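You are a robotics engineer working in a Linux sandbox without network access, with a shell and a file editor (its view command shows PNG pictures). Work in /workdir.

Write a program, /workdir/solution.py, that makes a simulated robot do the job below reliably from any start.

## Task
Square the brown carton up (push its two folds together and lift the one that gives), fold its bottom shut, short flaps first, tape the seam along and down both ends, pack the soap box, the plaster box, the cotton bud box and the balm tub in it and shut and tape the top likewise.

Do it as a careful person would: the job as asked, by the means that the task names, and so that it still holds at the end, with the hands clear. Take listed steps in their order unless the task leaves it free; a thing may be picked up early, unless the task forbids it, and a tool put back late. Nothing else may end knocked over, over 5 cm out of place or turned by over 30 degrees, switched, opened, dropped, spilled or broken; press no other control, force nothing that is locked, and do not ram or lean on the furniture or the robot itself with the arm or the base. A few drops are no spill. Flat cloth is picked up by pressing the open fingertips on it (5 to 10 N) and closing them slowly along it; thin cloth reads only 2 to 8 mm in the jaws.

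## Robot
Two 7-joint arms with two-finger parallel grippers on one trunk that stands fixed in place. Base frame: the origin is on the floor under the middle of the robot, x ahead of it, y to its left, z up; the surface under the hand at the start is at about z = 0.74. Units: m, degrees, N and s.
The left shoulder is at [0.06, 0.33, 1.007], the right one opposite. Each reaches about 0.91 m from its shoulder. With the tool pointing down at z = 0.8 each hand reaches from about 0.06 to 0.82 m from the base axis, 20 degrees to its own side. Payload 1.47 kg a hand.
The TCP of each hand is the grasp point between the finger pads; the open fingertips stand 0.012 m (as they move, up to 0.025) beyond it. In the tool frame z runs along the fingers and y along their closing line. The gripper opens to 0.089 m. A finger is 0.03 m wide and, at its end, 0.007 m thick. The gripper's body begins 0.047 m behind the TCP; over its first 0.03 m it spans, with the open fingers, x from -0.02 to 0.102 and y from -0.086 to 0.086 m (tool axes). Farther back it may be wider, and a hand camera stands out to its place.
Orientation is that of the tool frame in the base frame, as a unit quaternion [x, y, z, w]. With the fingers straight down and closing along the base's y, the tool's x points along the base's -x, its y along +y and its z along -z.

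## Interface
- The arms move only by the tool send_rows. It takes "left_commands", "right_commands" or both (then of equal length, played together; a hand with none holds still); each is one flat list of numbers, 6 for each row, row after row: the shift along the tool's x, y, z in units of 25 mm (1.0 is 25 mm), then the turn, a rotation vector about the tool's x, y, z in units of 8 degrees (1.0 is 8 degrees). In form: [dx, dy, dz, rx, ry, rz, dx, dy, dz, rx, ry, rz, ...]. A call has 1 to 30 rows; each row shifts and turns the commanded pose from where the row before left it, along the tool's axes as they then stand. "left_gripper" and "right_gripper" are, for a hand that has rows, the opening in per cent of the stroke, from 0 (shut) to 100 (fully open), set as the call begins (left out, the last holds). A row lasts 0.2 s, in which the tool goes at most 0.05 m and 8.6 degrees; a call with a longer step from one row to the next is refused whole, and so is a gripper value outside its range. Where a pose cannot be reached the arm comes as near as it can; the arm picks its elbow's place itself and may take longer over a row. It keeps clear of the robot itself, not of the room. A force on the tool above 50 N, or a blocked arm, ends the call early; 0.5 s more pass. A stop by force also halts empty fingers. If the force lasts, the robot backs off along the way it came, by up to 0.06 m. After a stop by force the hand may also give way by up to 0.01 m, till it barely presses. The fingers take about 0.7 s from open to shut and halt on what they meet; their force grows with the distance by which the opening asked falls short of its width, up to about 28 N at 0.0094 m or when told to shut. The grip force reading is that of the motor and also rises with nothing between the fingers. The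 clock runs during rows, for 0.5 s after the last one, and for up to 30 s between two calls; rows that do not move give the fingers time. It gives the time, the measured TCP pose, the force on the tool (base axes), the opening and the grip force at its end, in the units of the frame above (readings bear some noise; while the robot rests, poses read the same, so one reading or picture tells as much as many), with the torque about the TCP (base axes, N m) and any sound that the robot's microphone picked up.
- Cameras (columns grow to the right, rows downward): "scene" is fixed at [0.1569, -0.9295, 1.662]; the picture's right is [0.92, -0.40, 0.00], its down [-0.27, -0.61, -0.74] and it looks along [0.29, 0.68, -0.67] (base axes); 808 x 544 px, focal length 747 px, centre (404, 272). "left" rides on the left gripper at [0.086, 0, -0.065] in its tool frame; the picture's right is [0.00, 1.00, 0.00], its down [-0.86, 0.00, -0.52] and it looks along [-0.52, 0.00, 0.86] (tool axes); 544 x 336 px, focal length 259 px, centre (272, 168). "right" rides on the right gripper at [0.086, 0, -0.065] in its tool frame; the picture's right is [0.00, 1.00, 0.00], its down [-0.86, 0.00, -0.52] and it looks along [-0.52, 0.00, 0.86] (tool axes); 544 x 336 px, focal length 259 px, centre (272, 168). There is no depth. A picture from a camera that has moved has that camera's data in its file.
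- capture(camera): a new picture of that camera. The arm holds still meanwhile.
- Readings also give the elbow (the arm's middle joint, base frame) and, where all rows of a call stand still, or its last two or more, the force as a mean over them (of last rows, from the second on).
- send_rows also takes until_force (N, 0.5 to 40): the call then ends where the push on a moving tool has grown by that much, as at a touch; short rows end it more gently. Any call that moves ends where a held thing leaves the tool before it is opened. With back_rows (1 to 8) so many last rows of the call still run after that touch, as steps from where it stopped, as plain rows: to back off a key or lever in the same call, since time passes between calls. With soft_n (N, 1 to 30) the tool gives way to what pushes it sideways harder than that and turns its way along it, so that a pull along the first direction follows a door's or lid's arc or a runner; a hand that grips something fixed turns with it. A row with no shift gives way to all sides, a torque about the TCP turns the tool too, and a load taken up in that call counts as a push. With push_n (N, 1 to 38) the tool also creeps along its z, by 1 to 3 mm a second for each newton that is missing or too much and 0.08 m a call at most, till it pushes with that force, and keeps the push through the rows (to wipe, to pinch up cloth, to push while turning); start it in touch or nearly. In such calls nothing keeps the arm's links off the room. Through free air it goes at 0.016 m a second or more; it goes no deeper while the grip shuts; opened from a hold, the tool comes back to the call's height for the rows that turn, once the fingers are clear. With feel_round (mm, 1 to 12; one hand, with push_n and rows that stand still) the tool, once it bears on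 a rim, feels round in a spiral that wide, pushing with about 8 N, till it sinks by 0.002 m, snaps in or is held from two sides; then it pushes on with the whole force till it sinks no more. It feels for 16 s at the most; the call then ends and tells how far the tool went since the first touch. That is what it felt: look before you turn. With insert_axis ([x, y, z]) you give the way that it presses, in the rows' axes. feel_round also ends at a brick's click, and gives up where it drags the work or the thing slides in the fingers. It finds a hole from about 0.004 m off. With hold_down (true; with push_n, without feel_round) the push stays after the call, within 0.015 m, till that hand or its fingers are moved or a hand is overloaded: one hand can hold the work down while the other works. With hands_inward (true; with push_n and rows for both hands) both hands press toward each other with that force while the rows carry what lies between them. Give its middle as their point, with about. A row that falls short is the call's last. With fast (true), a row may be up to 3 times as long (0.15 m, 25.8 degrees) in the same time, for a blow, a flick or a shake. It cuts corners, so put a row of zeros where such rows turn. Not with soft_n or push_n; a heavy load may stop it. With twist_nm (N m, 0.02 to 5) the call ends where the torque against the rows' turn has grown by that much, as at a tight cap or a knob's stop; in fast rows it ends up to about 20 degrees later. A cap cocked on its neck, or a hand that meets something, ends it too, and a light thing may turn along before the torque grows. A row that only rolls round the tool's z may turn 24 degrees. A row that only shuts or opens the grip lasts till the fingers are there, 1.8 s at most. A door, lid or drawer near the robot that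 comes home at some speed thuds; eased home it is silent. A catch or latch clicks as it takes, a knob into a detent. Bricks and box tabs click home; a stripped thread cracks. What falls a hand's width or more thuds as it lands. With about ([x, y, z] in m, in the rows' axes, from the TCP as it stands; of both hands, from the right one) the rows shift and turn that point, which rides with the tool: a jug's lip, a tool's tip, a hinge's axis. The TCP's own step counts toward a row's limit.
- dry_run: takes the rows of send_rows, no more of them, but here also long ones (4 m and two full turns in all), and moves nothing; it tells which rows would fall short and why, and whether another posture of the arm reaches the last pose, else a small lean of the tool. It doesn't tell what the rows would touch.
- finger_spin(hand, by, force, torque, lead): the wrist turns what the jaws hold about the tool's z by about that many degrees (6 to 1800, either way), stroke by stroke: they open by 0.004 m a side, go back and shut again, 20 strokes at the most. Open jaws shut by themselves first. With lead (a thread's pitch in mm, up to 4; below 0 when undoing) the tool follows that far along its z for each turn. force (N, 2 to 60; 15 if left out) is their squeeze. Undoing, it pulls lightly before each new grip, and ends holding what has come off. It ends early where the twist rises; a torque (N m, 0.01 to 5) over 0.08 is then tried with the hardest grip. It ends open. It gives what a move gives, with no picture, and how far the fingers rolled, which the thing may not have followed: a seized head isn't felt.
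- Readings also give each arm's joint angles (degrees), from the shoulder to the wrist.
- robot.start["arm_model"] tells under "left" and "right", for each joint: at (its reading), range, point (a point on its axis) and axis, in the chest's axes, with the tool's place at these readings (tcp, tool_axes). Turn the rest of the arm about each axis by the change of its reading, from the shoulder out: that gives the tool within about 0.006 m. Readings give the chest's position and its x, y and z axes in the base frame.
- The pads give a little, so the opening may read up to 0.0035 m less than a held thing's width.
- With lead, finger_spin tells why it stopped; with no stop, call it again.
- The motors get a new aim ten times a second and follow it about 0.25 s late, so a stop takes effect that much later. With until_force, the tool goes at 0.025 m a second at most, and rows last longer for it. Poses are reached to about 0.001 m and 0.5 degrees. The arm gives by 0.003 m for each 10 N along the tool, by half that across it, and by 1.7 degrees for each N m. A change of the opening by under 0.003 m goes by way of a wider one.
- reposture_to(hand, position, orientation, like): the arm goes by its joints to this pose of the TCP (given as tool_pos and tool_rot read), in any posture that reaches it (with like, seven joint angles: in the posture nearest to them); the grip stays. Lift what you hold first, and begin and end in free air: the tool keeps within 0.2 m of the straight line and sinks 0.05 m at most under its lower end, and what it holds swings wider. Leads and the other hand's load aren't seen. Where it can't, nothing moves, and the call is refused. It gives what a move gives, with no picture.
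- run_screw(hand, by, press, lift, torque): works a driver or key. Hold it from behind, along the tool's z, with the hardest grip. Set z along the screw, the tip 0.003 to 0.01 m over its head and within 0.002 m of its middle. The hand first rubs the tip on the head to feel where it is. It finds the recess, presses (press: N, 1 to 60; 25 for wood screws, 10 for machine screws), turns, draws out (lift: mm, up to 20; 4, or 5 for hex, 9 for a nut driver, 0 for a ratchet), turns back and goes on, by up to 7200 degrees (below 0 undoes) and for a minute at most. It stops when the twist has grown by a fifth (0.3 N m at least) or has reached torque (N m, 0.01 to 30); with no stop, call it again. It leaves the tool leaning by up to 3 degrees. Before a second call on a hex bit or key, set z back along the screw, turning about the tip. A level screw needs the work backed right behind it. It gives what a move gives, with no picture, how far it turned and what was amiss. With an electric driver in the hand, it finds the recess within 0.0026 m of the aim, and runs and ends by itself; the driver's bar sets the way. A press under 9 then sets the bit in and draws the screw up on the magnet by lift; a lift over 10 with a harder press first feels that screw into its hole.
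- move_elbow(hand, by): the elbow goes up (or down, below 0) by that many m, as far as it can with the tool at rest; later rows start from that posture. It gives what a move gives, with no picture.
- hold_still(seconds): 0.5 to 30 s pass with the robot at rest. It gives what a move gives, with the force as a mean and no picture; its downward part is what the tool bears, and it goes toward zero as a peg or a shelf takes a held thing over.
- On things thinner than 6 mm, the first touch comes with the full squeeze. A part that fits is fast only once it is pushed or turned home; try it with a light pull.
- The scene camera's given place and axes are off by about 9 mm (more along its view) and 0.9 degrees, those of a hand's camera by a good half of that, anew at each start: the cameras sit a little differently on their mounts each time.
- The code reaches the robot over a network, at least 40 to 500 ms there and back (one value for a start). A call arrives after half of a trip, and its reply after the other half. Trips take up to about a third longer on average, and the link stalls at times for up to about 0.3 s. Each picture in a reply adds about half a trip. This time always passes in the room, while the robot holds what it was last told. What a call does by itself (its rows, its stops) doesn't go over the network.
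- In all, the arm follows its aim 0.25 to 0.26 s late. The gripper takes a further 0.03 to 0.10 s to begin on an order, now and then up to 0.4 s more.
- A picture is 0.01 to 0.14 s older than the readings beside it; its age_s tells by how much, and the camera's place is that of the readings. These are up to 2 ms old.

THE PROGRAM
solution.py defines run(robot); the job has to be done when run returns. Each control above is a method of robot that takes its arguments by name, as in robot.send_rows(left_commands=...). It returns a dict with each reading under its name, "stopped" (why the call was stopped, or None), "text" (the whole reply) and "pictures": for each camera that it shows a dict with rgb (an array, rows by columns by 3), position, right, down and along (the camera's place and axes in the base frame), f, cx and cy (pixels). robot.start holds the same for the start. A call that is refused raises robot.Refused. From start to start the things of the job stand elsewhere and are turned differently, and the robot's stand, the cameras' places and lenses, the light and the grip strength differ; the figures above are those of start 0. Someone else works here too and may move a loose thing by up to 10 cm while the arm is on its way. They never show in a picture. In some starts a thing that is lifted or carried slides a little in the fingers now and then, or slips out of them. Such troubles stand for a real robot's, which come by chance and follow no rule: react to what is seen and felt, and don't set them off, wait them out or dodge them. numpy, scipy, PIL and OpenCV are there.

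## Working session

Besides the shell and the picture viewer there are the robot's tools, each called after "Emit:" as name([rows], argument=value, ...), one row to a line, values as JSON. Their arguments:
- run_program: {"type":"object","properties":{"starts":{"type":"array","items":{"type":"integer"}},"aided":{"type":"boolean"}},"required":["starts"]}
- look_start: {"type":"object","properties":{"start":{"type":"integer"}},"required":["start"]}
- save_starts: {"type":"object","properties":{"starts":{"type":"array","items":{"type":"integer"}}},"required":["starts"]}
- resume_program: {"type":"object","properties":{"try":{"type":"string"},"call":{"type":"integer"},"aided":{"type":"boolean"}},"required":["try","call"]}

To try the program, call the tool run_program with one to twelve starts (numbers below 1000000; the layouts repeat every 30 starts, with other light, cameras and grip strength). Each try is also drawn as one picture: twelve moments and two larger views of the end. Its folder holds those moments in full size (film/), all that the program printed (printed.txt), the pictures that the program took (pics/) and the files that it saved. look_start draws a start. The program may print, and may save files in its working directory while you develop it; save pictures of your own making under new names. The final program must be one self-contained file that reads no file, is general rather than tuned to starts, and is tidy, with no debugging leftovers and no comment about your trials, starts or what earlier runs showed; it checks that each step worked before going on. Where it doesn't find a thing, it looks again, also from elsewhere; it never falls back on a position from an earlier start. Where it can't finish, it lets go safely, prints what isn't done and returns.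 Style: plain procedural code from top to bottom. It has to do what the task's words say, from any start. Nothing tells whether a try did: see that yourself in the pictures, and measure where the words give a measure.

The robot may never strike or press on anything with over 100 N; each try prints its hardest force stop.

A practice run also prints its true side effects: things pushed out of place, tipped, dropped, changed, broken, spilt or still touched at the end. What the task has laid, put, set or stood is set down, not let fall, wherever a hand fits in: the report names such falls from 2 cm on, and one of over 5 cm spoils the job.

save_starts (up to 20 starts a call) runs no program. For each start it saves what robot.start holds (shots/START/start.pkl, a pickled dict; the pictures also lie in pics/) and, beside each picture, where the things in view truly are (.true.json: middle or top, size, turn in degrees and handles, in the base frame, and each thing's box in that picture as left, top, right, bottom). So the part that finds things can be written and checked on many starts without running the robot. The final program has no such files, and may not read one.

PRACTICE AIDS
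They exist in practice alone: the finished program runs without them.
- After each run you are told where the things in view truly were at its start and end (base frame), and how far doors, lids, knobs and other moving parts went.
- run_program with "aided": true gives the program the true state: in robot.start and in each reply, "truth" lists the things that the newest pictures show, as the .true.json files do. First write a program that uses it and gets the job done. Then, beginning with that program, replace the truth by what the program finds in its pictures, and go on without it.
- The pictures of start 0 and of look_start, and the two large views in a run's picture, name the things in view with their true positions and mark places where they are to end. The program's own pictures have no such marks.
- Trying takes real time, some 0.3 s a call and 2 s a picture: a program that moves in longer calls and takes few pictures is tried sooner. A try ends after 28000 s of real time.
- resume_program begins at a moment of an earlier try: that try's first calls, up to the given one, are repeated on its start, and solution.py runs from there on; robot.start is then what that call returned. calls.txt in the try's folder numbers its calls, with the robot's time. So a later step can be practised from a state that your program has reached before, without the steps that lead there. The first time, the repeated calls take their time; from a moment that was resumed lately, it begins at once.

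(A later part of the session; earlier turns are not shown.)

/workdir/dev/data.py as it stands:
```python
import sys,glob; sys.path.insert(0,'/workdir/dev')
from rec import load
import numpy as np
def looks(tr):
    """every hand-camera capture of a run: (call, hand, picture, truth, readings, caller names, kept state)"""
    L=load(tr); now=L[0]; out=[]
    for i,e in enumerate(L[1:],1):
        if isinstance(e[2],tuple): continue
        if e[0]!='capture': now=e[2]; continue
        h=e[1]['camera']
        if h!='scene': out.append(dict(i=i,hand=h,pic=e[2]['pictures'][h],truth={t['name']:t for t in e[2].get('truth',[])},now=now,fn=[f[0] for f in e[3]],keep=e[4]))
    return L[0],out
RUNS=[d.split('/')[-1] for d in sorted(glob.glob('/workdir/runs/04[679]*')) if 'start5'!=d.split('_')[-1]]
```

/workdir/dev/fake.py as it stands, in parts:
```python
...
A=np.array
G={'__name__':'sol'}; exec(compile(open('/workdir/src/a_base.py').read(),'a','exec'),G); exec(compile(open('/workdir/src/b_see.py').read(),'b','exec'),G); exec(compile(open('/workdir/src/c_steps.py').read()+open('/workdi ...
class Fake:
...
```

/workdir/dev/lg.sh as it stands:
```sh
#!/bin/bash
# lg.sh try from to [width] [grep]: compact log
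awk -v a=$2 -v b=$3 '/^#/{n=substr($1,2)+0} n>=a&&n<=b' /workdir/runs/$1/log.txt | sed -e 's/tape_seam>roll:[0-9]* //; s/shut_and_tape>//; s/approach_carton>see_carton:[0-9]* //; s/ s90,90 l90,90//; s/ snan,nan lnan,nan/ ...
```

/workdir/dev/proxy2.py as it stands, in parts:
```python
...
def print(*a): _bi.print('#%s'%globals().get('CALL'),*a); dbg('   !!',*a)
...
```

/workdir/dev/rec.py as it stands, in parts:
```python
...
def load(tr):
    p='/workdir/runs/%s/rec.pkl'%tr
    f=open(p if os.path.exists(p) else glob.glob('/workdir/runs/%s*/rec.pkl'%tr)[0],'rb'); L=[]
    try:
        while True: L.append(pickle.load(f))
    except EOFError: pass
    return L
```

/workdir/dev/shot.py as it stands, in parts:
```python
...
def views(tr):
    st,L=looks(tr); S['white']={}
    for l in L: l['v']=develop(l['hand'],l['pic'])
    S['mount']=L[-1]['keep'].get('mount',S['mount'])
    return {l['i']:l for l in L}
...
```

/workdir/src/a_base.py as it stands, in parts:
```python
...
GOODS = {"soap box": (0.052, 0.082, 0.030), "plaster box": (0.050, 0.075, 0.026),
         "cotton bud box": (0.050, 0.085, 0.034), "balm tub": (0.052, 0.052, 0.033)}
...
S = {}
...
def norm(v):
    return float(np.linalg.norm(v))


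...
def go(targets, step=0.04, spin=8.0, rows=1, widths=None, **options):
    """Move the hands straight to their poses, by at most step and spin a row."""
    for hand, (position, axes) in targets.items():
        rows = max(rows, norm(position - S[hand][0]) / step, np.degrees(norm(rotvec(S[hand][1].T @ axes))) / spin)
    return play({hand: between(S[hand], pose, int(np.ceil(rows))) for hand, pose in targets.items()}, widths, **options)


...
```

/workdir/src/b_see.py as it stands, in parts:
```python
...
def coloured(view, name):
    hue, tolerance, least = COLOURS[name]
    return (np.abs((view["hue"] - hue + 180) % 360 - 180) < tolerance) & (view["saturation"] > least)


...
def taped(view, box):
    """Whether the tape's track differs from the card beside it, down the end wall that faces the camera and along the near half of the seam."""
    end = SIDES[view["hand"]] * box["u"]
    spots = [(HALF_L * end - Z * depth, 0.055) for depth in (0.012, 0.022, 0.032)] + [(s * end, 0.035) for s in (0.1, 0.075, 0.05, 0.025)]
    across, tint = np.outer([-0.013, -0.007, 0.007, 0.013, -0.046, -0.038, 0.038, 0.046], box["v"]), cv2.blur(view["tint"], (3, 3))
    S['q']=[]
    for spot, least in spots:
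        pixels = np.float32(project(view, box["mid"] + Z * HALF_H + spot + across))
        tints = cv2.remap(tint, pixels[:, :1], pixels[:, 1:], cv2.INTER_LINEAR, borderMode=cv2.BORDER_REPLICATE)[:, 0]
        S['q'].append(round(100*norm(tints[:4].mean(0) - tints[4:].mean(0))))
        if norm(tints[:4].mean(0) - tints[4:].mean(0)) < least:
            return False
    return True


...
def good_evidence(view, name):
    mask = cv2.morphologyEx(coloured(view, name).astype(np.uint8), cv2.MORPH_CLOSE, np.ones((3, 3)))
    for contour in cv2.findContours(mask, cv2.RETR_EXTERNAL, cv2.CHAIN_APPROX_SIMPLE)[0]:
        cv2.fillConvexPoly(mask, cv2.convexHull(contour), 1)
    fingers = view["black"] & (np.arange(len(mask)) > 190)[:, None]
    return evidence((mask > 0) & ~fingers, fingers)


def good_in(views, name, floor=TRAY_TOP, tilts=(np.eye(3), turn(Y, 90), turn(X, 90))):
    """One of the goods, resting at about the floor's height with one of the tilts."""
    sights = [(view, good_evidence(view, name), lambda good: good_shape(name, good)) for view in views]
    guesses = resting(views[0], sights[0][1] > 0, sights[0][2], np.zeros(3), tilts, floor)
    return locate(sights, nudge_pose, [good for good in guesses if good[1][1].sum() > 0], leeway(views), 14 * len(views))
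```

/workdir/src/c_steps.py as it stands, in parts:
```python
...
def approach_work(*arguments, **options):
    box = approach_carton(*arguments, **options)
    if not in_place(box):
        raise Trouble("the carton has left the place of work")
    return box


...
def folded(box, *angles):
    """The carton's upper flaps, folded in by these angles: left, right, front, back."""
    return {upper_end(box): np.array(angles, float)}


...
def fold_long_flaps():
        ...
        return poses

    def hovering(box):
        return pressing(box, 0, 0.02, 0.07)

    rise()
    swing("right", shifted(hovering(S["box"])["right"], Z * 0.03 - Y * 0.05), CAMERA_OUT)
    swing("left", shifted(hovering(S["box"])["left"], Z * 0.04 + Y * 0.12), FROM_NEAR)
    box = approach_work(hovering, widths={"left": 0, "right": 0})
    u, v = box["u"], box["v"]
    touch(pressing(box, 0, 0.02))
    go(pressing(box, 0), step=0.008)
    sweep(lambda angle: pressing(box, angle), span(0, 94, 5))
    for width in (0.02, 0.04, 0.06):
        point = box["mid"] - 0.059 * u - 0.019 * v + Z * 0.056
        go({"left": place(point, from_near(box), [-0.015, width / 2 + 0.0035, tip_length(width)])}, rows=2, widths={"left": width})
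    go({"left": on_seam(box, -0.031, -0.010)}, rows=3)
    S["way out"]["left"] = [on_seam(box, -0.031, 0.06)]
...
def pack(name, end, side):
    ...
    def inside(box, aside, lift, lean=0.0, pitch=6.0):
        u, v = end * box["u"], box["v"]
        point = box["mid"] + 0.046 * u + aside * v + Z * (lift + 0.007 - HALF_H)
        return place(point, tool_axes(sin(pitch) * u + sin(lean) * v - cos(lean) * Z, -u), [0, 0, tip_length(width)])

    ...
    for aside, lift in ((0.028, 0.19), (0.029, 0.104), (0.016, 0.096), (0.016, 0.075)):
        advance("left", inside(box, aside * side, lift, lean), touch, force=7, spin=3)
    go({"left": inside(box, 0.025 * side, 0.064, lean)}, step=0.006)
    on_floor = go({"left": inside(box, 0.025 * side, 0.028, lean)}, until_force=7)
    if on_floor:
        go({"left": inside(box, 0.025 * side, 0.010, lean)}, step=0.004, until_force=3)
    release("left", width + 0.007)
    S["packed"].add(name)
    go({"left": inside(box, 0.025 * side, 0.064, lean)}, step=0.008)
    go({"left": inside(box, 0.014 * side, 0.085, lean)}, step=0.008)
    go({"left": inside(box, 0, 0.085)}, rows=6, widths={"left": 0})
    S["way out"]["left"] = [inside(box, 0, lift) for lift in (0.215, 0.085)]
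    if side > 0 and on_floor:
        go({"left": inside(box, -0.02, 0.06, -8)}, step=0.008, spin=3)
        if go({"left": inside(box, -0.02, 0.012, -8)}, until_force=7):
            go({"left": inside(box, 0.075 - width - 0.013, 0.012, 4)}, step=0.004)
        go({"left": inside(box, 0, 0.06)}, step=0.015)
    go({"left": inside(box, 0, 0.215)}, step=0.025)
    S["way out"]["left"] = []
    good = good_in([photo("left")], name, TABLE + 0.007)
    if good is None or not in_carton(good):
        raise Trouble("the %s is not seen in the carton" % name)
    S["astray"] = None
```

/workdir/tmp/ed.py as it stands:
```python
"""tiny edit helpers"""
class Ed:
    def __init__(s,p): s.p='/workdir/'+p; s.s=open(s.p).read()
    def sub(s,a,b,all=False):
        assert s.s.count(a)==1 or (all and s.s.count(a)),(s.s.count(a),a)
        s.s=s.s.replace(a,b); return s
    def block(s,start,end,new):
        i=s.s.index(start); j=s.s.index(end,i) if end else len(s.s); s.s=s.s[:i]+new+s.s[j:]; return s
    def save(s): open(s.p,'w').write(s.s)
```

```bash
cd /workdir; bash dev/lg.sh 057_start123 150 262 235 | cut -c1-235 | awk 'NR<=4 || NR>=14' | head -120
```

```text
#150 lift_gun>touch:307 t328 L[412,-158,942] F[-2,3,14] w61 R[390,-468,827] F[1,0,-1] w56
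#151 lift_gun>touch:307 t331 L[412,-158,942] F[-1,2,13] w61 R[391,-468,787] F[0,1,0] w56
#152 take_gun>lift_gun:913 t333 L[412,-158,942] F[-1,2,12] w61 R[391,-468,788] F[1,0,0] w22
#153 take_gun>lift_gun:918 t339 L[412,-158,942] F[-1,3,14] w61 R[540,-480,994] F[0,0,-4] w22 tap[597,-467,893] y-5 t62
#163 check_seat>see_held_gun:588 PIC right =see_he True roller -25,35,258 tau 97 grip -94,-17,-3 q82
#164 bring_gun>advance:302 t358 L[412,-158,942] F[-2,2,12] w60 R[420,32,1119] F[-1,0,-4] w22 b86 s-149 h-61 v-1 f0.1 a163
#165 t360 L[412,-158,942] F[-1,2,13] w60 R[421,3,1120] F[0,2,-4] w22 b86 s-124 h-61 v2 f1.5 a-19
#166 t362 L[412,-158,942] F[-2,2,13] w60 R[421,1,1120] F[0,2,-5] w22 b86 s-123 h-61 v2 f2.2 a-16
#167 t363 L[412,-158,942] F[-1,2,13] w60 R[420,-1,1119] F[0,3,-4] w22 b86 s-122 h-62 v1 f2.8 a4
#168 t364 L[412,-158,942] F[-1,2,13] w60 R[419,-2,1119] F[1,3,-4] w22 b86 s-121 h-61 v1 f3.3 a-7
#169 t366 L[412,-159,942] F[-2,1,14] w60 R[419,-3,1119] F[1,4,-4] w22 b86 s-121 h-62 v1 f3.6 a8
#170 t367 L[412,-159,942] F[-1,1,12] w60 R[418,-5,1120] F[0,3,-5] w22 B[422,-133,866] y-1 W87 bo b86 s-121 h-61 v0 f4.0 a-9
#171 t369 L[412,-159,942] F[-1,0,12] w60 R[418,-7,1119] F[0,4,-5] w22 b86 s-119 h-61 v0 f4.8 a-13
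#172 t370 L[412,-159,942] F[-2,0,13] w60 R[418,-9,1119] F[1,5,-4] w22 b86 s-118 h-62 v-1 f4.9 a-6
#173 t372 L[412,-159,942] F[-1,0,13] w61 R[419,-11,1131] F[0,6,-4] w22 B[422,-134,866] y-1 W88 bo <rip> b86 s-117 h-50 v0 f4.9 a-1
#174 t374 L[412,-159,942] F[-1,-1,13] w61 R[418,-12,1144] F[1,5,-4] w22 B[421,-134,866] y-1 W88 bo <rip> b86 s-116 h-37 v-1 f4.9 a1
#175 t376 L[411,-159,942] F[-1,0,13] w61 R[418,-14,1156] F[1,5,-4] w22 b86 s-114 h-25 v-0 f5.0 a-1
#176 t377 L[411,-160,942] F[-1,-1,12] w61 R[418,-15,1168] F[1,6,-5] w23 <rip> b86 s-113 h-12 v-0 f5.0 a-8
#177 t379 L[411,-160,942] F[-1,-1,12] w61 R[417,-16,1177] F[1,5,-2] w23 B[421,-134,866] y-1 W87 bo b86 s-111 h-4 v-1 f5.3 a17
#178 t380 L[411,-160,942] F[-1,0,13] w61 R[419,-17,1183] F[0,4,-2] w23 <rip> b86 s-109 h2 v0 f4.5 a29
#179 t382 L[411,-160,942] F[-2,-2,12] w61 R[418,-19,1187] F[1,3,0] w23 B[421,-134,866] y-1 W88 bo b86 s-107 h7 v0 f5.2 a41
#180 t383 L[411,-160,942] F[-2,0,13] w61 R[418,-20,1190] F[0,2,2] w23 b86 s-102 h10 v-0 f6.4 a66
#181 t385 L[411,-160,942] F[-1,0,12] w61 R[417,-20,1190] F[0,1,1] w22 b86 s-96 h10 v-1 f4.8 a86
#182 t387 L[411,-160,942] F[-1,0,13] w61 R[418,-33,1190] F[0,0,1] w22 B[421,-134,866] y-1 W87 bo <rip> b86 s-83 h10 v-1 f4.8 a89
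#183 t389 L[411,-160,942] F[-1,0,12] w61 R[419,-44,1190] F[0,1,5] w22 b86 s-76 h10 v1 f8.7 a83
#184 tape_seam:1053 t390 L[411,-157,945] F[-1,-1,1] w60 B[420,-134,866] y-1 W87 bo tap[423,-18,1076] y81 t89 STOP row 5 (left hand): the held thing left the tool; the comman
#185 tape_seam:1053 t391 R[418,-44,1190] F[0,0,4] w22
#186 tape_seam:1053 t393 L[410,-159,963] F[-1,0,0] w60 R[418,-44,1190] F[1,0,5] w22
#187 tape_seam:1054 t395 L[291,-155,964] F[0,-1,0] w60 R[418,-44,1190] F[0,-1,4] w22 b86 s-74 h10 v-1 f8.1 a88
#188 t399 R[416,-116,1187] F[0,0,2] w22 B[419,-134,866] y-1 W87 bo <rip, rip> b75 s-56 h10 v-1 f6.6 a85
#189 t402 R[416,-165,1180] F[1,1,3] w22 <rip> b68 s-35 h9 v0 f6.7 a83
#190 t405 R[414,-217,1169] F[0,0,2] w22 <rip> b61 s-15 h8 v-0 f6.5 a87
#191 t408 R[414,-266,1153] F[0,0,2] w22 <rip> b54 s2 h8 v-0 f6.4 a85
#192 t411 R[413,-310,1138] F[0,1,1] w22 <rip> b48 s23 h8 v-0 f5.1 a76
#193 t414 R[411,-355,1115] F[0,0,2] w22 <rip> b40 s41 h7 v-1 f6.4 a88
#194 t417 R[413,-395,1091] F[0,1,3] w22 <rip> b34 s60 h6 v2 f6.6 a89
#195 t419 R[409,-433,1065] F[0,0,3] w22 <rip> b27 s79 h6 v-1 f6.6 a91
#196 t422 R[408,-458,1058] F[0,0,3] w22 <rip> b25 s100 h6 v-1 f6.6 a94
#197 tape_seam:1062 t423 L[295,-67,962] F[0,0,-1] w60 R[408,-457,1058] F[0,-2,3] w22 tap[414,-343,1030] y88 t90
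#198 tape_seam:1063 t425 L[413,-71,963] F[0,0,0] w60
#199 tape_seam:1064 t427 L[416,-70,942] F[-1,3,13] w61 B[420,-134,866] y-1 W87 bo b25 s100 h5 v1 f6.2 a89
#200 t429 L[416,-70,942] F[-2,4,12] w61 R[407,-460,1060] F[0,0,2] w22 b25 s103 h6 v-2 f5.5 a87
#201 t430 L[417,-70,942] F[0,3,13] w61 R[409,-465,1060] F[0,-1,1] w22 B[421,-134,866] y-1 W87 bo b25 s108 h5 v-0 f5.8 a93
#202 t432 L[417,-70,942] F[0,2,13] w60 R[409,-468,1059] F[0,1,2] w22 b25 s111 h5 v-0 f5.2 a78
#203 t433 L[417,-70,942] F[-1,2,11] w60 R[409,-474,1060] F[0,-4,1] w22 b25 s118 h4 v1 f6.9 a117
#204 t435 L[416,-70,942] F[-1,3,14] w60 R[409,-478,1057] F[0,0,-3] w22 B[420,-134,866] y-1 W87 bo b25 s125 h-3 v1 f0.5 a133
#205 t439 L[416,-70,942] F[-1,2,13] w60 R[407,-513,975] F[0,0,-5] w22 b8 s127 h-12 v-0 f0.2 a13
#206 t440 L[416,-70,942] F[0,2,13] w60 R[407,-510,975] F[0,0,-4] w22 b8 s125 h-12 v-1 f0.3 a-5
#207 t442 L[416,-70,942] F[-1,3,13] w61 R[407,-509,975] F[0,-3,-4] w22 b8 s124 h-15 v-1 f3.0 a177
#208 t443 L[416,-70,942] F[-1,3,13] w61 R[407,-509,976] F[0,-5,-3] w22 <rip> b8 s124 h-14 v-0 f5.3 a172
#209 t445 L[416,-70,942] F[-2,2,13] w61 R[408,-509,976] F[0,-5,-5] w22 b8 s124 h-14 v0 f4.9 a178
#210 t446 L[417,-70,942] F[-1,3,14] w61 R[408,-509,967] F[0,-7,-4] w22 B[421,-134,866] y-1 W87 bo <rip> b8 s124 h-24 v1 f6.6 a172
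#211 t448 L[417,-70,942] F[-1,3,13] w61 R[406,-508,954] F[0,-7,-4] w22 b8 s124 h-36 v0 f7.0 a172
#212 t450 L[417,-70,942] F[-1,3,13] w61 R[407,-509,940] F[0,-5,-4] w22 <rip> b8 s124 h-50 v0 f5.3 a174
#213 t454 L[417,-70,942] F[-1,2,12] w61 R[408,-474,1014] F[0,-3,-4] w23 b25 s121 h-48 v0 f3.1 a178
#214 t458 L[416,-70,942] F[0,2,13] w61 R[410,-427,1071] F[-1,-4,-5] w23 b40 s119 h-43 v1 f2.9 a181
#215 t460 L[416,-70,942] F[0,2,13] w61 R[408,-406,1087] F[-1,-4,-3] w23 <snap> b45 s117 h-42 v-1 f3.8 a169
#216 t461 L[416,-70,942] F[0,2,12] w61 R[408,-410,1084] F[0,-3,-5] w23 b45 s119 h-43 v-1 f1.6 a184
#217 tape_seam:1085 t464 L[416,-70,942] F[0,1,11] w60 R[409,-439,1083] F[-1,0,-4] w23 B[420,-133,866] y-1 W87 bo tap[415,-346,1011] y88 t90
#218 tape_seam:1086 t465 L[416,-70,942] F[0,2,13] w60 R[409,-452,1123] F[-1,0,-4] w23 tap[415,-373,1035] y87 t89
#219 tape_seam:1087 t467 L[414,-71,963] F[0,0,0] w60 R[410,-452,1122] F[0,0,-3] w23 B[419,-133,866] y-1 W87 bo
#220 tape_seam:1090 t470 L[414,-71,1014] F[-1,0,1] w60 R[410,-452,1122] F[1,-1,-5] w23
#221 tape_seam:1091 t471 L[424,6,1020] F[0,0,0] w60 R[410,-451,1122] F[0,-1,-4] w23 B[419,-134,866] y-1 W87 bo
#222 return_gun:955 t474 R[513,-476,1045] F[0,0,-4] w22 tap[574,-462,944] y-4 t60
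#223 return_gun>see_held_gun:588 PIC right =see_he True roller -26,35,261 tau 96 grip -96,-16,0 q67
#224 return_gun:957 t476 R[515,-476,1014] F[0,0,-5] w22 tap[576,-463,914] y-4 t60
#225 return_gun:958 t478 R[514,-477,982] F[-1,0,-4] w22 tap[575,-464,881] y-4 t60
#226 return_gun:959 t484 R[380,-468,807] F[0,0,0] w22 B[419,-133,866] y-1 W87 bo tap[485,-458,781] y-4 t5
#227 return_gun:960 t485 R[378,-467,791] F[1,0,-1] w22 tap[483,-457,771] y-4 t2
#228 release>grip:260 t487 R[378,-468,789] F[-1,0,0] w56
#229 return_gun:962 t489 R[377,-469,860] F[1,0,0] w56
#230 return_gun:963 PIC right =gun_in [484,-457,772] y-4 up0,0,10 q189
#231 return_gun>rise:291 t491 R[379,-468,1000] F[0,0,0] w56 B[419,-134,866] y-1 W87 bo
#232 approach_carton>swing:276 t494 L[406,46,1000] F[0,0,0] w60 q32,-6,-6,122,30,68,-50
#233 approach_carton>swing:276 t496 L[427,94,1000] F[-1,0,1] w60 q16,-14,-4,138,60,62,-113 B[419,-133,866] y-1 W87 bo
#234 approach_carton>swing:276 t498 R[384,-407,999] F[0,0,0] w56 q-11,-17,-16,129,18,82,-73
#235 approach_carton>swing:276 t500 R[416,-359,1000] F[0,0,1] w56 q-5,-7,-26,128,40,90,-131 B[420,-134,866] y-1 W87 bo
#236 approach_carton:629 t501 L[427,95,972] F[0,1,0] w60 R[414,-360,970] F[1,1,0] w56
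#237 PIC left B[420,-134,866] y-1 W87 bo s90,nan l90,90
#238 PIC right B[420,-134,866] y-1 W87 bo =carton B[420,-134,866] y-1 W88 bo f90,90,91,90 q196 =taped False q[37, 34, 33, 3] !! Trouble: the tape does not run in one piece from end wall to end wall
#239 let_go:1225 t505 R[415,-387,995] F[0,0,0] w56 B[419,-133,866] y-1 W87 bo
#240 let_go:1225 t506 L[426,123,994] F[0,0,-1] w60 B[420,-133,866] y-1 W87 bo
#241 let_go>rise:291 t507 L[426,123,1000] F[-1,1,0] w60
#242 let_go>rise:291 t508 L[427,124,1059] F[0,0,0] w60 R[414,-388,1061] F[1,1,-1] w56
#243 look_down>swing:276 t510 L[382,113,1061] F[0,0,0] w60 q25,-23,-5,128,26,72,-49 B[419,-133,866] y-1 W87 bo
#244 look_down>swing:276 t512 L[376,104,1060] F[0,1,0] w60 q39,-26,-3,129,-1,66,6
#245 look_down>swing:276 t514 L[380,66,1090] F[0,0,0] w60 q48,-29,2,133,-27,58,60
#246 look_down>grip:260 t516 L[380,66,1090] F[0,-1,0] w88
#247 find_carton>look_down:641 PIC left B[420,-133,866] y-1 W87 bo
#248 look_down>swing:276 t518 R[385,-352,1059] F[-1,0,0] w56 q-3,-33,-15,134,19,78,-64
#249 look_down>swing:276 t520 R[380,-335,1089] F[0,0,0] w56 q-1,-58,0,152,0,55,-1
#250 look_down>grip:260 t522 R[380,-335,1089] F[1,0,0] w89
#251 find_carton>look_down:641 PIC right =carton B[420,-134,866] y-1 W87 bo f85,85,50,50 q309
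#252 fold_long_flaps>swing:276 t527 R[444,-306,1112] F[-1,0,1] w89 q1,-33,-5,130,14,65,38 B[420,-134,866] y-1 W87 bo
#253 fold_long_flaps>swing:276 t529 R[526,-275,1108] F[0,1,1] w89 q4,-9,-9,109,28,75,77
#254 fold_long_flaps>swing:276 t530 L[302,-63,1118] F[0,0,0] w88 q68,-31,0,140,-57,38,76
#255 approach_work>approach_carton:629 t532 L[300,-182,1079] F[0,-1,0] w0 R[526,-225,1078] F[1,0,1] w0
#256 PIC left
#257 PIC right B[419,-134,866] y-1 W87 bo =carton None q48 !! Trouble: the carton is not where it should be
#258 look_down>swing:276 t537 L[380,65,1090] F[0,0,-1] w0 q48,-29,2,133,-27,58,61
#259 look_down>grip:260 t539 L[380,65,1090] F[1,0,1] w89
#260 find_carton>look_down:641 PIC left
#261 look_down>swing:276 t541 R[446,-283,1098] F[-1,0,0] w0 q2,-34,-2,134,15,61,40
#262 look_down>swing:276 t542 R[380,-334,1090] F[1,0,0] w0 q-1,-58,0,152,0,55,-1
```

```bash
cd /workdir; cat dev/shot.py; python dev/shot.py 2 057_start123:237,238,247,251
```

```text
"""helpers: views of a recorded run, with the run's own mounts"""
exec(open('/workdir/dev/vis.py').read())
def views(tr):
    st,L=looks(tr); S['white']={}
    for l in L: l['v']=develop(l['hand'],l['pic'])
    S['mount']=L[-1]['keep'].get('mount',S['mount'])
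    return {l['i']:l for l in L}
if __name__=='__main__' and sys.argv[0].endswith('shot.py'):
    ims=[]
    for a in sys.argv[2:]:
        tr,ids=a.split(':'); V=views(tr)
        for i in (V if ids=='all' else eval('['+ids+']')):
            i=sorted(V)[i] if i<0 else i
            if i not in V: continue
            p=V[i]['v']['rgb'].astype(float); ims.append(label(np.clip(p*225/np.percentile(p,90),0,255).astype(np.uint8),'%s %d %s'%(tr.split('start')[-1],i,V[i]['hand'][0])))
    c=int(sys.argv[1]); mont(ims,c,'tmp/m.png',min(1,2.6/c))
```

View /workdir/tmp/m.png

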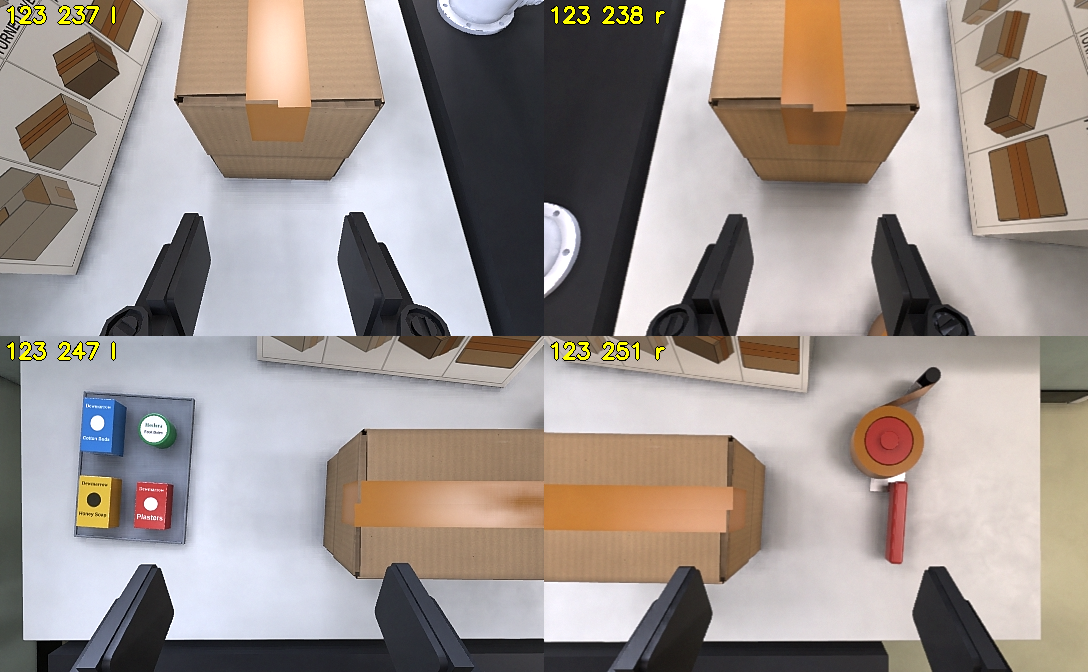

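```bash
cd /workdir; bash dev/lg.sh 057_start123 403 437 235; python dev/shot.py 3 057_start123:all | tail -1; python - <<'E'
import sys; sys.argv=['x']
exec(open('/workdir/dev/shot.py').read())
V=views('057_start123'); print([i for i in V if 400<i<440])
E
```

```text
#403 carry_carton:786 t816 L[376,93,825] F[0,-1,1] w60 R[373,-262,823] F[0,0,-1] w59
#404 carry_carton>approach_carton:629 t817 L[405,144,974] F[0,0,0] w60 R[399,-309,972] F[0,-1,0] w59
#405 PIC left
#406 PIC right =carton B[406,-86,792] y-3 W88 up f0,0,1,2 q183
#407 look_down>rise:291 t820 L[403,143,1004] F[0,1,0] w60
#408 look_down>swing:276 t822 L[460,210,1008] F[0,0,0] w60 q9,-15,-5,129,27,65,-54
#409 look_down>swing:276 t824 L[546,284,1057] F[1,-1,0] w60 q12,-9,-6,115,-2,60,7
#410 look_down>grip:260 t826 L[546,284,1057] F[0,-1,1] w89
#411 find_good>look_down:641 PIC left B[406,-85,792] y-2 W88 up snan,0 l1,1 =good_i [591,523,772] y-86 up-10,0,-0 q15 !! Trouble: the soap box does not lie ready to be gripped
#412 let_go:1225 t828 R[403,-339,993] F[1,0,0] w59 B[406,-85,792] y-2 W88 up s0,0 l1,1
#413 let_go>rise:291 t829 R[405,-339,1060] F[1,0,0] w59
#414 look_down>swing:276 t831 L[366,114,1090] F[-1,0,0] w89 q45,-39,1,140,-25,59,56
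#415 look_down>grip:260 t832 L[366,114,1090] F[0,0,0] w89
#416 find_carton>look_down:641 PIC left
#417 look_down>swing:276 t834 R[374,-314,1060] F[0,0,0] w59 q-8,-29,-8,131,24,86,-77
#418 look_down>swing:276 t836 R[364,-305,1060] F[0,0,0] w59 q3,-44,-5,141,8,72,-31
#419 look_down>swing:276 t838 R[366,-286,1090] F[0,-1,-1] w59 q13,-60,0,152,-8,57,15
#420 look_down>grip:260 t840 R[366,-285,1090] F[0,0,0] w89
#421 find_carton>look_down:641 PIC right =carton B[407,-86,792] y-2 W87 up f-2,0,1,2 q278
#422 find_stray>swing:276 t845 R[350,-420,1060] F[0,0,0] w89 q-16,-34,-1,133,-1,82,-16
#423 find_stray>swing:276 t848 L[544,338,1106] F[0,0,0] w89 q-2,-17,-3,120,12,53,-8
#424 fetch_good>find_stray:1267 PIC left
#425 find_stray>swing:276 t849 L[467,230,1098] F[0,0,0] w89 q22,-36,0,141,-29,45,34
#426 fetch_good>find_stray:1267 PIC left =good_i [431,356,770] y85 up2,0,10 q68
#427 look_down>swing:276 t851 L[546,283,1056] F[0,0,0] w89 q14,-9,-7,115,-3,60,7
#428 look_down>grip:260 t853 L[546,283,1056] F[1,1,0] w89
#429 find_good>look_down:641 PIC left =good_i [429,356,761] y86 up0,0,10 q37
#430 pack>take_good:1147 t856 L[430,354,894] F[0,0,1] w74
#431 pack>take_good:1148 t857 L[430,356,844] F[0,0,0] w74
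#432 pack>take_good:1149 PIC left =good_i [429,356,761] y86 up0,0,10 q85
#433 pack>take_good:1152 t859 L[430,356,818] F[0,0,1] w74
#434 pack>take_good:1152 t861 L[429,357,777] F[0,1,-1] w74
#435 take_good>grip:260 t863 L[429,357,778] F[0,0,1] w52
#436 pack>take_good:1169 t864 L[430,356,857] F[0,-1,-1] w52 soa[428,356,840] y-94 t0
#437 pack:1184 t866 L[392,356,979] F[1,0,-1] w52 soa[390,356,963] y-94 t0

[405, 406, 411, 416, 421, 424, 426, 429, 432]
```

```bash
cd /workdir; python dev/shot.py 2 057_start123:411,424,426,429
```

```text
(no output)
```

View /workdir/tmp/m.png

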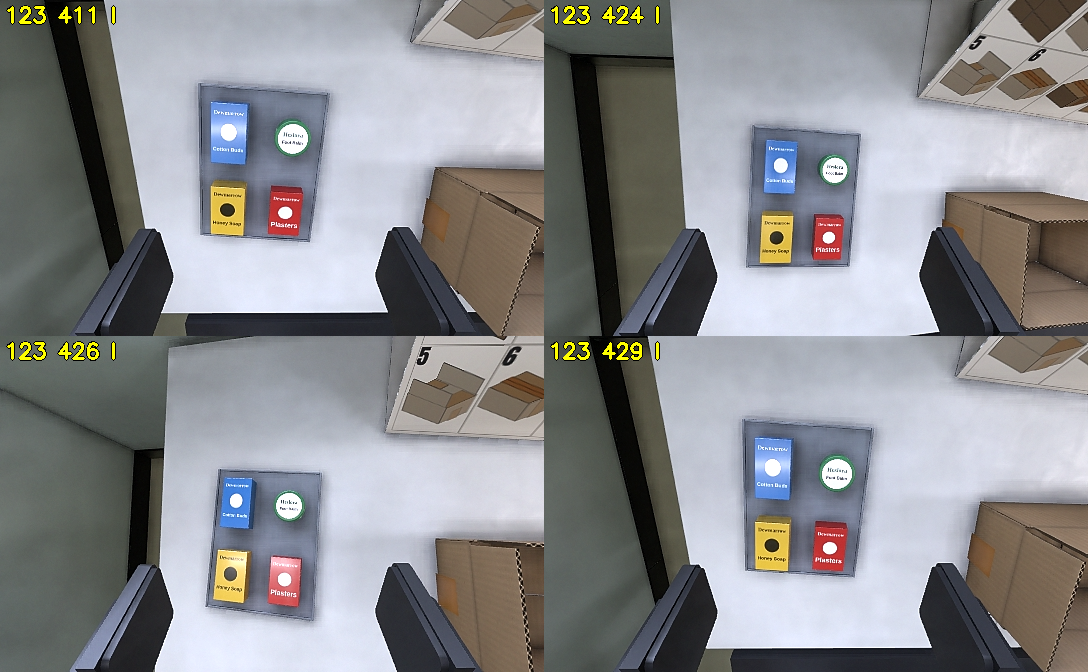

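```bash
cd /workdir; cat dev/vis.py; cat tmp/hg.py; ls dev runs | head -150; cat dev/proxy2.py
```

```text
"""offline harness for the seeing layer"""
import sys,os,pickle; sys.path.insert(0,'/workdir/dev')
from data import *
import cv2
src=open('/workdir/src/a_base.py').read()+(open('/workdir/src/b_see.py').read() if os.path.exists('/workdir/src/b_see.py') else '')
t=open('/workdir/src/b_truth.py').read(); src+=t[t.index('def true_box'):t.index('def see_carton')]
exec(compile(src,'see','exec'),globals())
def cached(tr):
    p='/workdir/tmp/looks_%s.pkl'%tr
    if not os.path.exists(p): pickle.dump(looks(tr),open(p,'wb'))
    return pickle.load(open(p,'rb'))
def mont(ims,cols,out='tmp/m.png',sc=1):
    ims=[cv2.resize(i,(int(544*sc),int(336*sc)),interpolation=cv2.INTER_AREA) for i in ims]
    while len(ims)%cols: ims.append(ims[0]*0)
    cv2.imwrite('/workdir/'+out,np.vstack([np.hstack(ims[i:i+cols]) for i in range(0,len(ims),cols)])[...,::-1])
def label(im,s):
    cv2.putText(im,s,(4,22),0,.7,(0,0,0),4); cv2.putText(im,s,(4,22),0,.7,(255,255,0),2); return im
def tbox(T):
    b=true_box(T)
    if b is None: return None
    # lying with the top toward the robot cannot be told from u alone: take the top axis from a wall
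    for e in ('bottom','top'): b[e]=[T.get('brown carton %s %s flap'%(n,e),{}).get('now',np.nan) for n in ('left','right','front','back')]
    return b
def tgood(T,n):
    g=T.get(n)
    return (np.array(g['centre']),turn(Z,g['yaw'])) if g and g['tilt']<3 else None
def fill_flaps(L):
    """true carton for each look, with unlisted flaps carried over from neighbours"""
    last=dict(bottom=[0]*4,top=[0]*4)
    for k,l in enumerate(L):
        T=dict(l['truth'])
        for o in L[max(k-1,0):k+2]:
            if abs(o['i']-l['i'])==1: T.update(o['truth'])
        b=l['box']=tbox(T); l['T']=T
        if b:
            for e in last: b[e]=last[e]=[y if np.isnan(x) else x for x,y in zip(b[e],last[e])]
def draw(view,parts,im=None,col=(0,255,0)):
    im=view['rgb'].copy() if im is None else im
    for p in parts: cv2.polylines(im,[cv2.convexHull(np.int32(16*project(view,p)-8))],True,col,1,cv2.LINE_AA,4)
    return im
S['mount']={h:np.zeros(6) for h in HANDS}
S['white']={}
def marks_img(view,parts,field,reach=6,gain=4):
    im=view['rgb'].copy(); im=(im*.8).astype(np.uint8); im[field>0]=(im[field>0]*[1.25,1.2,1]).clip(0,255); im[field==0]=(im[field==0]*[1,1,2]).clip(0,255)
    a,b,sh,n,at=outline(view,parts)
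    if len(at):
        o=edge_offsets(field,at,n,reach)
        for p,k,d in zip(at,n,o):
            if np.isfinite(d): cv2.line(im,tuple(np.int32(p*16)),tuple(np.int32((p+k*d*gain)*16)),(0,255,0) if d>0 else (255,0,255),1,cv2.LINE_AA,4)
            else: cv2.circle(im,tuple(np.int32(p*16)),16,(255,0,0),-1,cv2.LINE_AA,4)
    return im
NAMES=['%s wall'%n for n in ('left','right','front','back')]+['%s %s flap'%(n,e) for e in ('bottom','top') for n in ('left','right','front','back')]
def better(b,T):
    idx=[];P=[]
    for k,n in enumerate(NAMES):
        t=T.get('brown carton'+('' if n=='front wall' else ' '+n))
        if t: idx.append(k); P.append(t['centre'])
    def mk(p): u=turn(Z,p[3])@Y; return dict(b,mid=p[:3],u=u,v=np.cross(u,Z))
    r=least_squares(lambda p:(np.array([x.mean(0) for x in carton_shape(mk(p))])[idx]-P).ravel(),[*b['mid'],-np.degrees(np.arctan2(b['u'][0],b['u'][1]))])
    o=mk(r.x); o['rms']=r.fun.std(); return o
_ff=fill_flaps
def fill_flaps(L):
    _ff(L)
    for l in L:
        if l['box']: l['box']=better(l['box'],l['T'])
class Cam:
    def capture(s,camera): return {'pictures':{camera:s.pic}}
S['robot']=Cam()
def develop(h,pic):
    S['robot'].pic=pic; v=photo(h); v['rgb']=pic['rgb']; return v
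def marks_img(view,parts,field,reach=6,gain=4):
    im=view['rgb'].copy(); im=(im*.8).astype(np.uint8); im[field>0]=(im[field>0]*[1.25,1.2,1]).clip(0,255); im[field==0]=(im[field==0]*[1,1,2]).clip(0,255)
    w,n=outline(view,parts)
    if len(w):
        at=project(view,w@np.vstack(parts)); o,_=edges(field,at,n,reach)
        for p,k,d in zip(at,n,o):
            if np.isfinite(d): cv2.line(im,tuple(np.int32(p*16)),tuple(np.int32((p+k*d*gain)*16)),(0,255,0) if d>0 else (255,0,255),1,cv2.LINE_AA,4)
            else: cv2.circle(im,tuple(np.int32(p*16)),16,(255,0,0),-1,cv2.LINE_AA,4)
    return im
def yaw(u): return -np.degrees(np.arctan2(u[0],u[1]))
def prep(tr):
    M=pickle.load(open('/workdir/tmp/mounts.pkl','rb')); st,L=cached(tr); fill_flaps(L); S['white']={}; S['mount']={h:M[tr,h] for h in HANDS}
    for l in L: l['v']=develop(l['hand'],l['pic'])
    return st,L
np.set_printoptions(suppress=True,linewidth=200)
import sys,glob
exec(open('/workdir/dev/shot.py').read().split("if __name__")[0])
for d in sorted(glob.glob('/workdir/runs/05[56]*')):
    t=d.split('/')[-1]; V=views(t); L=load(t); o=[]
    for i,l in V.items():
        v=l['v']
        fr=[f[0] for f in L[i][3]]
        if 'pack' in fr and 'approach_work' in fr and v['hand']=='left':
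            T={x['name']:x for x in L[i][2].get('truth',[])}
            k=i
            while L[k][0]=='capture': k-=1
            p=np.array(L[k][2]['left_tool_pos'])
            for name in GOODS:
                if name in T and T[name]['centre'][2]>.9:
                    g=good_in([v],name,p[2]-tip_length(GOODS[name][0])-.009,[np.eye(3)]); tr=np.array(T[name]['centre'])
                    o.append('%s %s/%s q%s'%(name[:3],None if g is None else np.round((g[0]-p)[:2]*1000).astype(int),np.round((tr-p)[:2]*1000).astype(int),S.get('q')))
    print(t[-3:],' | '.join(o))
dev:
cam.py
clr.py
data.py
e1.py
e10.py
e11.py
e12.py
e2.py
e3.py
e4.py
e5.py
e6.py
e7.py
e8.py
e9.py
ends.py
fake.py
fitik.py
kin.py
lay.py
lg.sh
lib0.py
mk.sh
mont.py
p1.py
p2.py
proxy.py
proxy2.py
rec.py
sh.sh
shot.py
sum.py
vis.py

runs:
003_start0
004_start0
005_start0
006_start5
007_start5
008_start5
009_start5
010_start5
011_start5
012_start5
013_start5
014_start5
015_start5
016_start5
017_start5
018_start5
019_start5
020_start5
021_start5
022_start5
023_start5
024_start5
025_start5
026_start5
027_start5
028_start5
029_start5
030_start5
031_start5
032_start5
033_start5
034_start5
035_start5
036_start5
037_start5
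038_start5
039_start5
040_start5
041_start5
042_start5
043_start5
044_start5
045_start5
046_start0
046_start5
047_start1
047_start10
047_start2
047_start20
047_start22
047_start23
047_start27
047_start9
048_start9
049_start31
049_start32
049_start33
049_start34
049_start39
049_start40
049_start50
049_start52
049_start53
049_start54
049_start56
049_start57
050_start61
050_start82
051_start61
051_start82
052_start82
053_start82
054_start27
054_start34
054_start53
054_start66
054_start68
054_start77
054_start84
054_start85
055_start34
055_start53
055_start66
055_start68
056_start100
056_start107
056_start114
056_start115
056_start116
056_start98
057_start100
057_start115
057_start123
057_start98


# ---- practice-only wrapper: records and logs replies, replays them when resuming ----
import pickle as _pk, builtins as _bi, traceback as _tb, sys as _sys
_LOG=open('log.txt','w'); _TR={}
def dbg(*a): _bi.print(*a,file=_LOG); _LOG.flush()
def _f(p,k=1): return ','.join('%.0f'%(x*k) for x in p)
_NAMES=['%s wall'%n for n in ('left','right','front','back')]+['%s %s flap'%(n,e) for e in ('bottom','top') for n in ('left','right','front','back')]
def _better(b,T):
    if not b: return b
    for e in ('bottom','top'): b[e]=[T.get('brown carton %s %s flap'%(n,e),{}).get('now',0) for n in ('left','right','front','back')]
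    idx=[];P=[]
    for k,n in enumerate(_NAMES):
        t=T.get('brown carton'+('' if n=='front wall' else ' '+n))
        if t: idx.append(k); P.append(t['centre'])
    if len(idx)<3: return b
    def mk(p): u=turn(Z,p[3])@Y; return dict(b,mid=p[:3],u=u,v=np.cross(u,Z))
    p=np.array([*b['mid'],-np.degrees(np.arctan2(b['u'][0],b['u'][1]))]); f=lambda p:(np.array([x.mean(0) for x in carton_shape(mk(p))])[idx]-P).ravel()
    r=f(p); J=np.column_stack([f(p+d)-r for d in np.eye(4)*1e-3])*1e3
    return mk(p-np.linalg.lstsq(J,r,rcond=None)[0])
def _truth(T):
    o=[]; D={t['name']:t for t in T}
    try:
        b=_better(true_box(D),D)
        if b: o.append('B[%s] y%.0f W%.0f %s s%s l%s'%(_f(b['mid'],1000),np.degrees(np.arctan2(b['v'][1],b['v'][0])),b['angle'],b['stance'][:2],_f(b['short']),_f(b['long'])))
    except NameError: pass
    return ' '.join(o),D
class _Proxy:
    def __init__(s,robot,src,n):
        s.r=robot; s.Refused=robot.Refused; s.n=n; s.i=0; s.f=open('rec.pkl','wb'); s.old=[]
        if src:
            with open(src,'rb') as f:
                try:
                    while True: s.old.append(_pk.load(f))
                except EOFError: pass
            s.start=s.old.pop(0)
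        else: s.start=robot.start
        _pk.dump(s.start,s.f); s.warned=0; s.last={}
    def __getattr__(s,name):
        def call(**kw):
            s.i+=1; globals()['CALL']=s.i; name_=name
            fr=[(f.name,f.lineno) for f in _tb.extract_stack()[:-1] if 'solution' in f.filename]
            fr=[f for f in fr if f[0] not in ('run','go','play','sweep','shift','photo','g','<listcomp>','<lambda>','attempt')]
            if s.i<=s.n:
                nm,k,rep=s.old[s.i-1][:3]
                same=nm==name and k.keys()==kw.keys() and all((np.shape(k[a])==np.shape(kw[a]) and np.allclose(k[a],kw[a],atol=0.06 if a!='like' else 3)) if not isinstance(k[a],str) else k[a]==kw[a] for a in k)
                if not same and s.warned<3: s.warned+=1; _bi.print('REPLAY MISMATCH at call',s.i,nm,name)
                kw=k; name_=nm
            else:
                try: rep=getattr(s.r,name)(**kw)
                except s.Refused as e: rep=('refused',str(e))
            keep={k:S[k] for k in ('box','held','work','mount','home') if k in S}
            _pk.dump((name_,kw,rep,fr,keep),s.f); s.f.flush()
            where='>'.join(f[0] for f in fr[-2:])+':%d'%(fr[-1][1] if fr else 0)
            if isinstance(rep,tuple): dbg('#%d'%s.i,where,'REFUSED',rep[1]); raise s.Refused(rep[1])
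            tr,D=_truth(rep.get('truth',[])); _TR.update(D); line='#%d %s'%(s.i,where)
            if name_=='capture': line+=' PIC '+kw['camera']
            else:
                line+=' t%.0f'%rep['time_s']
                for h in HANDS:
                    F=rep[h+'_contact_force']
                    if h+'_commands' in kw or kw.get('hand')==h or norm(F)>2.5: line+=' %s[%s] F[%s] w%.0f'%(h[0].upper(),_f(rep[h+'_tool_pos'],1000),_f(F),1000*rep[h+'_width'])
                if name_=='reposture_to': line+=' q'+_f(rep[kw['hand']+'_joint angles'])
            if tr!=s.last.get('B'): line+=' '+tr; s.last['B']=tr
            for n,t in D.items():
                if n in GOODS or n=='red tape gun':
                    x='%s[%s] y%.0f t%.0f'%(n.split()[-2][:3],_f(t['centre'],1000),t['yaw'],t['tilt']); o=s.last.get(n)
                    if o is None or (norm(np.array(t['centre'])-o)>.0025 and (name_=='capture' or n in GOODS or 'roll' not in where)): line+=' '+x; s.last[n]=np.array(t['centre'])
            if 'heard' in rep['text']: line+=' <%s>'%rep['text'].split('heard:')[-1].split('\n')[0].strip()
            if rep['stopped']: line+=' STOP '+rep['stopped'][11:70]
            if 'out of reach' in rep['text']: line+=' SHORT '+[l for l in rep['text'].split('\n') if 'out of reach' in l][0][:200]
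            dbg(line)
            return rep
        return call
_rs=roller_state
def roller_state(box,lean):
    st=_rs(box,lean); dbg('      b%.0f s%.0f h%.0f v%.0f f%.1f a%.0f'%(lean,st['s']*1e3,st['height']*1e3,st['aside']*1e3,norm(st['force']),st['angle'])); return st
def _box(b): return 'B[%s] y%.0f W%.0f %s f%s'%(_f(b['mid'],1000),np.degrees(np.arctan2(b['v'][1],b['v'][0])),b['angle'],b['stance'][:2],_f(b[upper_end(b)]))
def _pose(g): return '[%s] y%.0f up%s'%(_f(g[0],1000),np.degrees(np.arctan2(g[1][1,0],g[1][0,0])),_f(g[1][2],10))
def _wrap(name,show):
    f=globals()[name]
    def g(*a,**k):
        r=f(*a,**k); dbg('   =%s'%name[:6],show(r,*a) if r is not None or name=='see_held_gun' else None,'q%s'%S.get('q')); return r
    globals()[name]=g
_wrap('carton_in',lambda r,*a:_box(r)); _wrap('gun_in',lambda r,*a:_pose(r)); _wrap('good_in',lambda r,*a:_pose(r))
_wrap('calibrate',lambda r,*a:_box(r)+' '+' '.join(_f(m[:3],1000)+'/'+_f(m[3:],10) for m in S['mount'].values()))
_wrap('see_held_gun',lambda r:str(r)+' roller %s tau %.0f grip %s'%(_f(S['held'][0]+S['held'][1]@ROLLER,1000),np.degrees(np.arctan2(S['held'][1][2,0],S['held'][1][0,0])),_f(S['held'][1].T@([0,0,.0245]-S['held'][0]),1000)))
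_wrap('taped',lambda r,*a:r)
_play=play
def play(paths,widths=None,**o):
    if _DROP and globals().get('CALL',0)+1==_DROP[0]:
        h=_DROP[2] if len(_DROP)>2 else list(S['holding'])[0]; k=_DROP[1]; w=reading(h,'width')
        _play({a:p[:k] for a,p in paths.items()})
        _play({a:(p[k:]+p[-1:]*3)[:3] for a,p in paths.items()},{h:w+.005}) if 0 else None
        try: note(S['robot'].send_rows(**{h+'_commands':commands(S[h],(paths[h][k:]+paths[h][-1:]*3)[:3]),h+'_gripper':float((w+.006)/.00089)}))
        finally: S[h]=measured(h)
        return _play({h:[S[h]]*5},{h:0})
    return _play(paths,widths,**o)
def print(*a): _bi.print('#%s'%globals().get('CALL'),*a); dbg('   !!',*a)
_run=run
def run(robot):
    try: _run(_Proxy(robot,_SRC,_N))
    except Exception: _bi.print(_tb.format_exc()[-700:]); dbg(_tb.format_exc()[-300:])
    _bi.print('calls',globals().get('CALL'))
```

```bash
cd /workdir; cp -r src old/src_057; cat > tmp/e58.py <<'E'
import sys; sys.path.insert(0,'/workdir/tmp')
from ed import Ed
e=Ed('src/c_steps.py')
e.sub('''    go({"left": inside(box, 0.025 * side, 0.064, lean)}, step=0.008)
    go({"left": inside(box, 0.014 * side, 0.085, lean)}, step=0.008)
    go({"left": inside(box, 0, 0.085)}, rows=6, widths={"left": 0})
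    S["way out"]["left"] = [inside(box, 0, lift) for lift in (0.215, 0.085)]
    if side > 0 and on_floor:
        go({"left": inside(box, -0.02, 0.06, -8)}, step=0.008, spin=3)
        if go({"left": inside(box, -0.02, 0.012, -8)}, until_force=7):
            go({"left": inside(box, 0.075 - width - 0.013, 0.012, 4)}, step=0.004)
        go({"left": inside(box, 0, 0.06)}, step=0.015)
''','''    go({"left": inside(box, 0.025 * side, 0.06, lean)}, step=0.008)
    if not on_floor:
        go({"left": inside(box, 0.014 * side, 0.085, lean)}, step=0.008)
    go({"left": inside(box, 0, 0.06 if on_floor else 0.085)}, rows=8, widths={"left": 0})
    S["way out"]["left"] = [inside(box, 0, lift) for lift in (0.215, 0.085)]
    for aside in (-0.025, -0.036):
        if side > 0 and on_floor:
            go({"left": inside(box, aside, 0.05, -11)}, step=0.008, spin=3)
            if go({"left": inside(box, aside, 0.012, -11)}, until_force=7):
                go({"left": inside(box, 0.075 - width - 0.013, 0.012, 4)}, step=0.004)
                break
    go({"left": inside(box, 0, 0.085)}, step=0.015)
''')
e.sub('''    box = approach_work(hovering, widths={"left": 0, "right": 0})
''','''    box = approach_work(hovering, widths={"left": 0, "right": 0}, others=[folded(S["box"], 86, 86, long, long) for long in (0, 50, 90)])
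''')
e.save()
e=Ed('src/b_see.py')
e.sub('''    mask = cv2.morphologyEx(coloured(view, name).astype(np.uint8), cv2.MORPH_CLOSE, np.ones((3, 3)))
''','''    own = coloured(view, name) & (view["saturation"] > 0.45 * view["shade"])
    mask = cv2.morphologyEx(own.astype(np.uint8), cv2.MORPH_CLOSE, np.ones((3, 3)))
''')
e.sub('''    across, tint = np.outer([-0.013, -0.007, 0.007, 0.013, -0.046, -0.038, 0.038, 0.046], box["v"]), cv2.blur(view["tint"], (3, 3))
''','''    across = np.outer([-0.013, -0.007, 0.007, 0.013, -0.046, -0.038, 0.038, 0.046], box["v"])
    # Where the tape mirrors a lamp, it differs in shade instead of in tint.
    tint = cv2.blur(np.dstack([view["tint"], 0.25 * view["shade"]]), (3, 3))
''')
e.save()
E
python tmp/e58.py
cat > tmp/rg.py <<'E'
"""offline regression: goods looks and taped checks"""
import sys,glob
exec(open('/workdir/dev/shot.py').read().split("if __name__")[0])
for d in sorted(glob.glob('/workdir/runs/05[4567]*')):
    t=d.split('/')[-1]; V=views(t); L=load(t); o=[]; tp=[]
    for i,l in V.items():
        v=l['v']; fr=[f[0] for f in L[i][3]]
        T={x['name']:x for x in L[i][2].get('truth',[])}
        if 'take_good' in fr:
            for name in GOODS:
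                if name in T and T[name]['centre'][1]>.1 and T[name]['tilt']<3 and ('find_good' in fr):
                    g=good_in([v],name); tr=np.array(T[name]['centre'])
                    e=None if g is None else norm((g[0]-tr)[:2])*1000
                    o.append((999 if e is None else e,S.get('q'),name,i))
        if fr[-3:-1]==['approach_carton','see_carton'] or fr[-2:]==['approach_carton','see_carton']:
            if 'fold_long_flaps' not in fr and 'shut_and_tape' in fr:
                k=i+1
                while k<len(L)-1 and L[k][0]=='capture': k+=1
                b=L[k][4]['box']; r=taped(v,b); tp.append('%s%s'%('' if r else '!',min(S['q'][3:] or [0])))
    print(t,'n',len(o),'worst',[(round(a),b,c[:3],i) for a,b,c,i in sorted(o)[-2:]],'minq',min([x[1] for x in o] or [0]),'tape',' '.join(tp))
E
timeout 560 python tmp/rg.py
```

```text
Traceback (most recent call last):
  File "/workdir/tmp/rg.py", line 19, in <module>
    b=L[k][4]['box']; r=taped(v,b); tp.append('%s%s'%('' if r else '!',min(S['q'][3:] or [0])))
      ~^^^
IndexError: list index out of range
```

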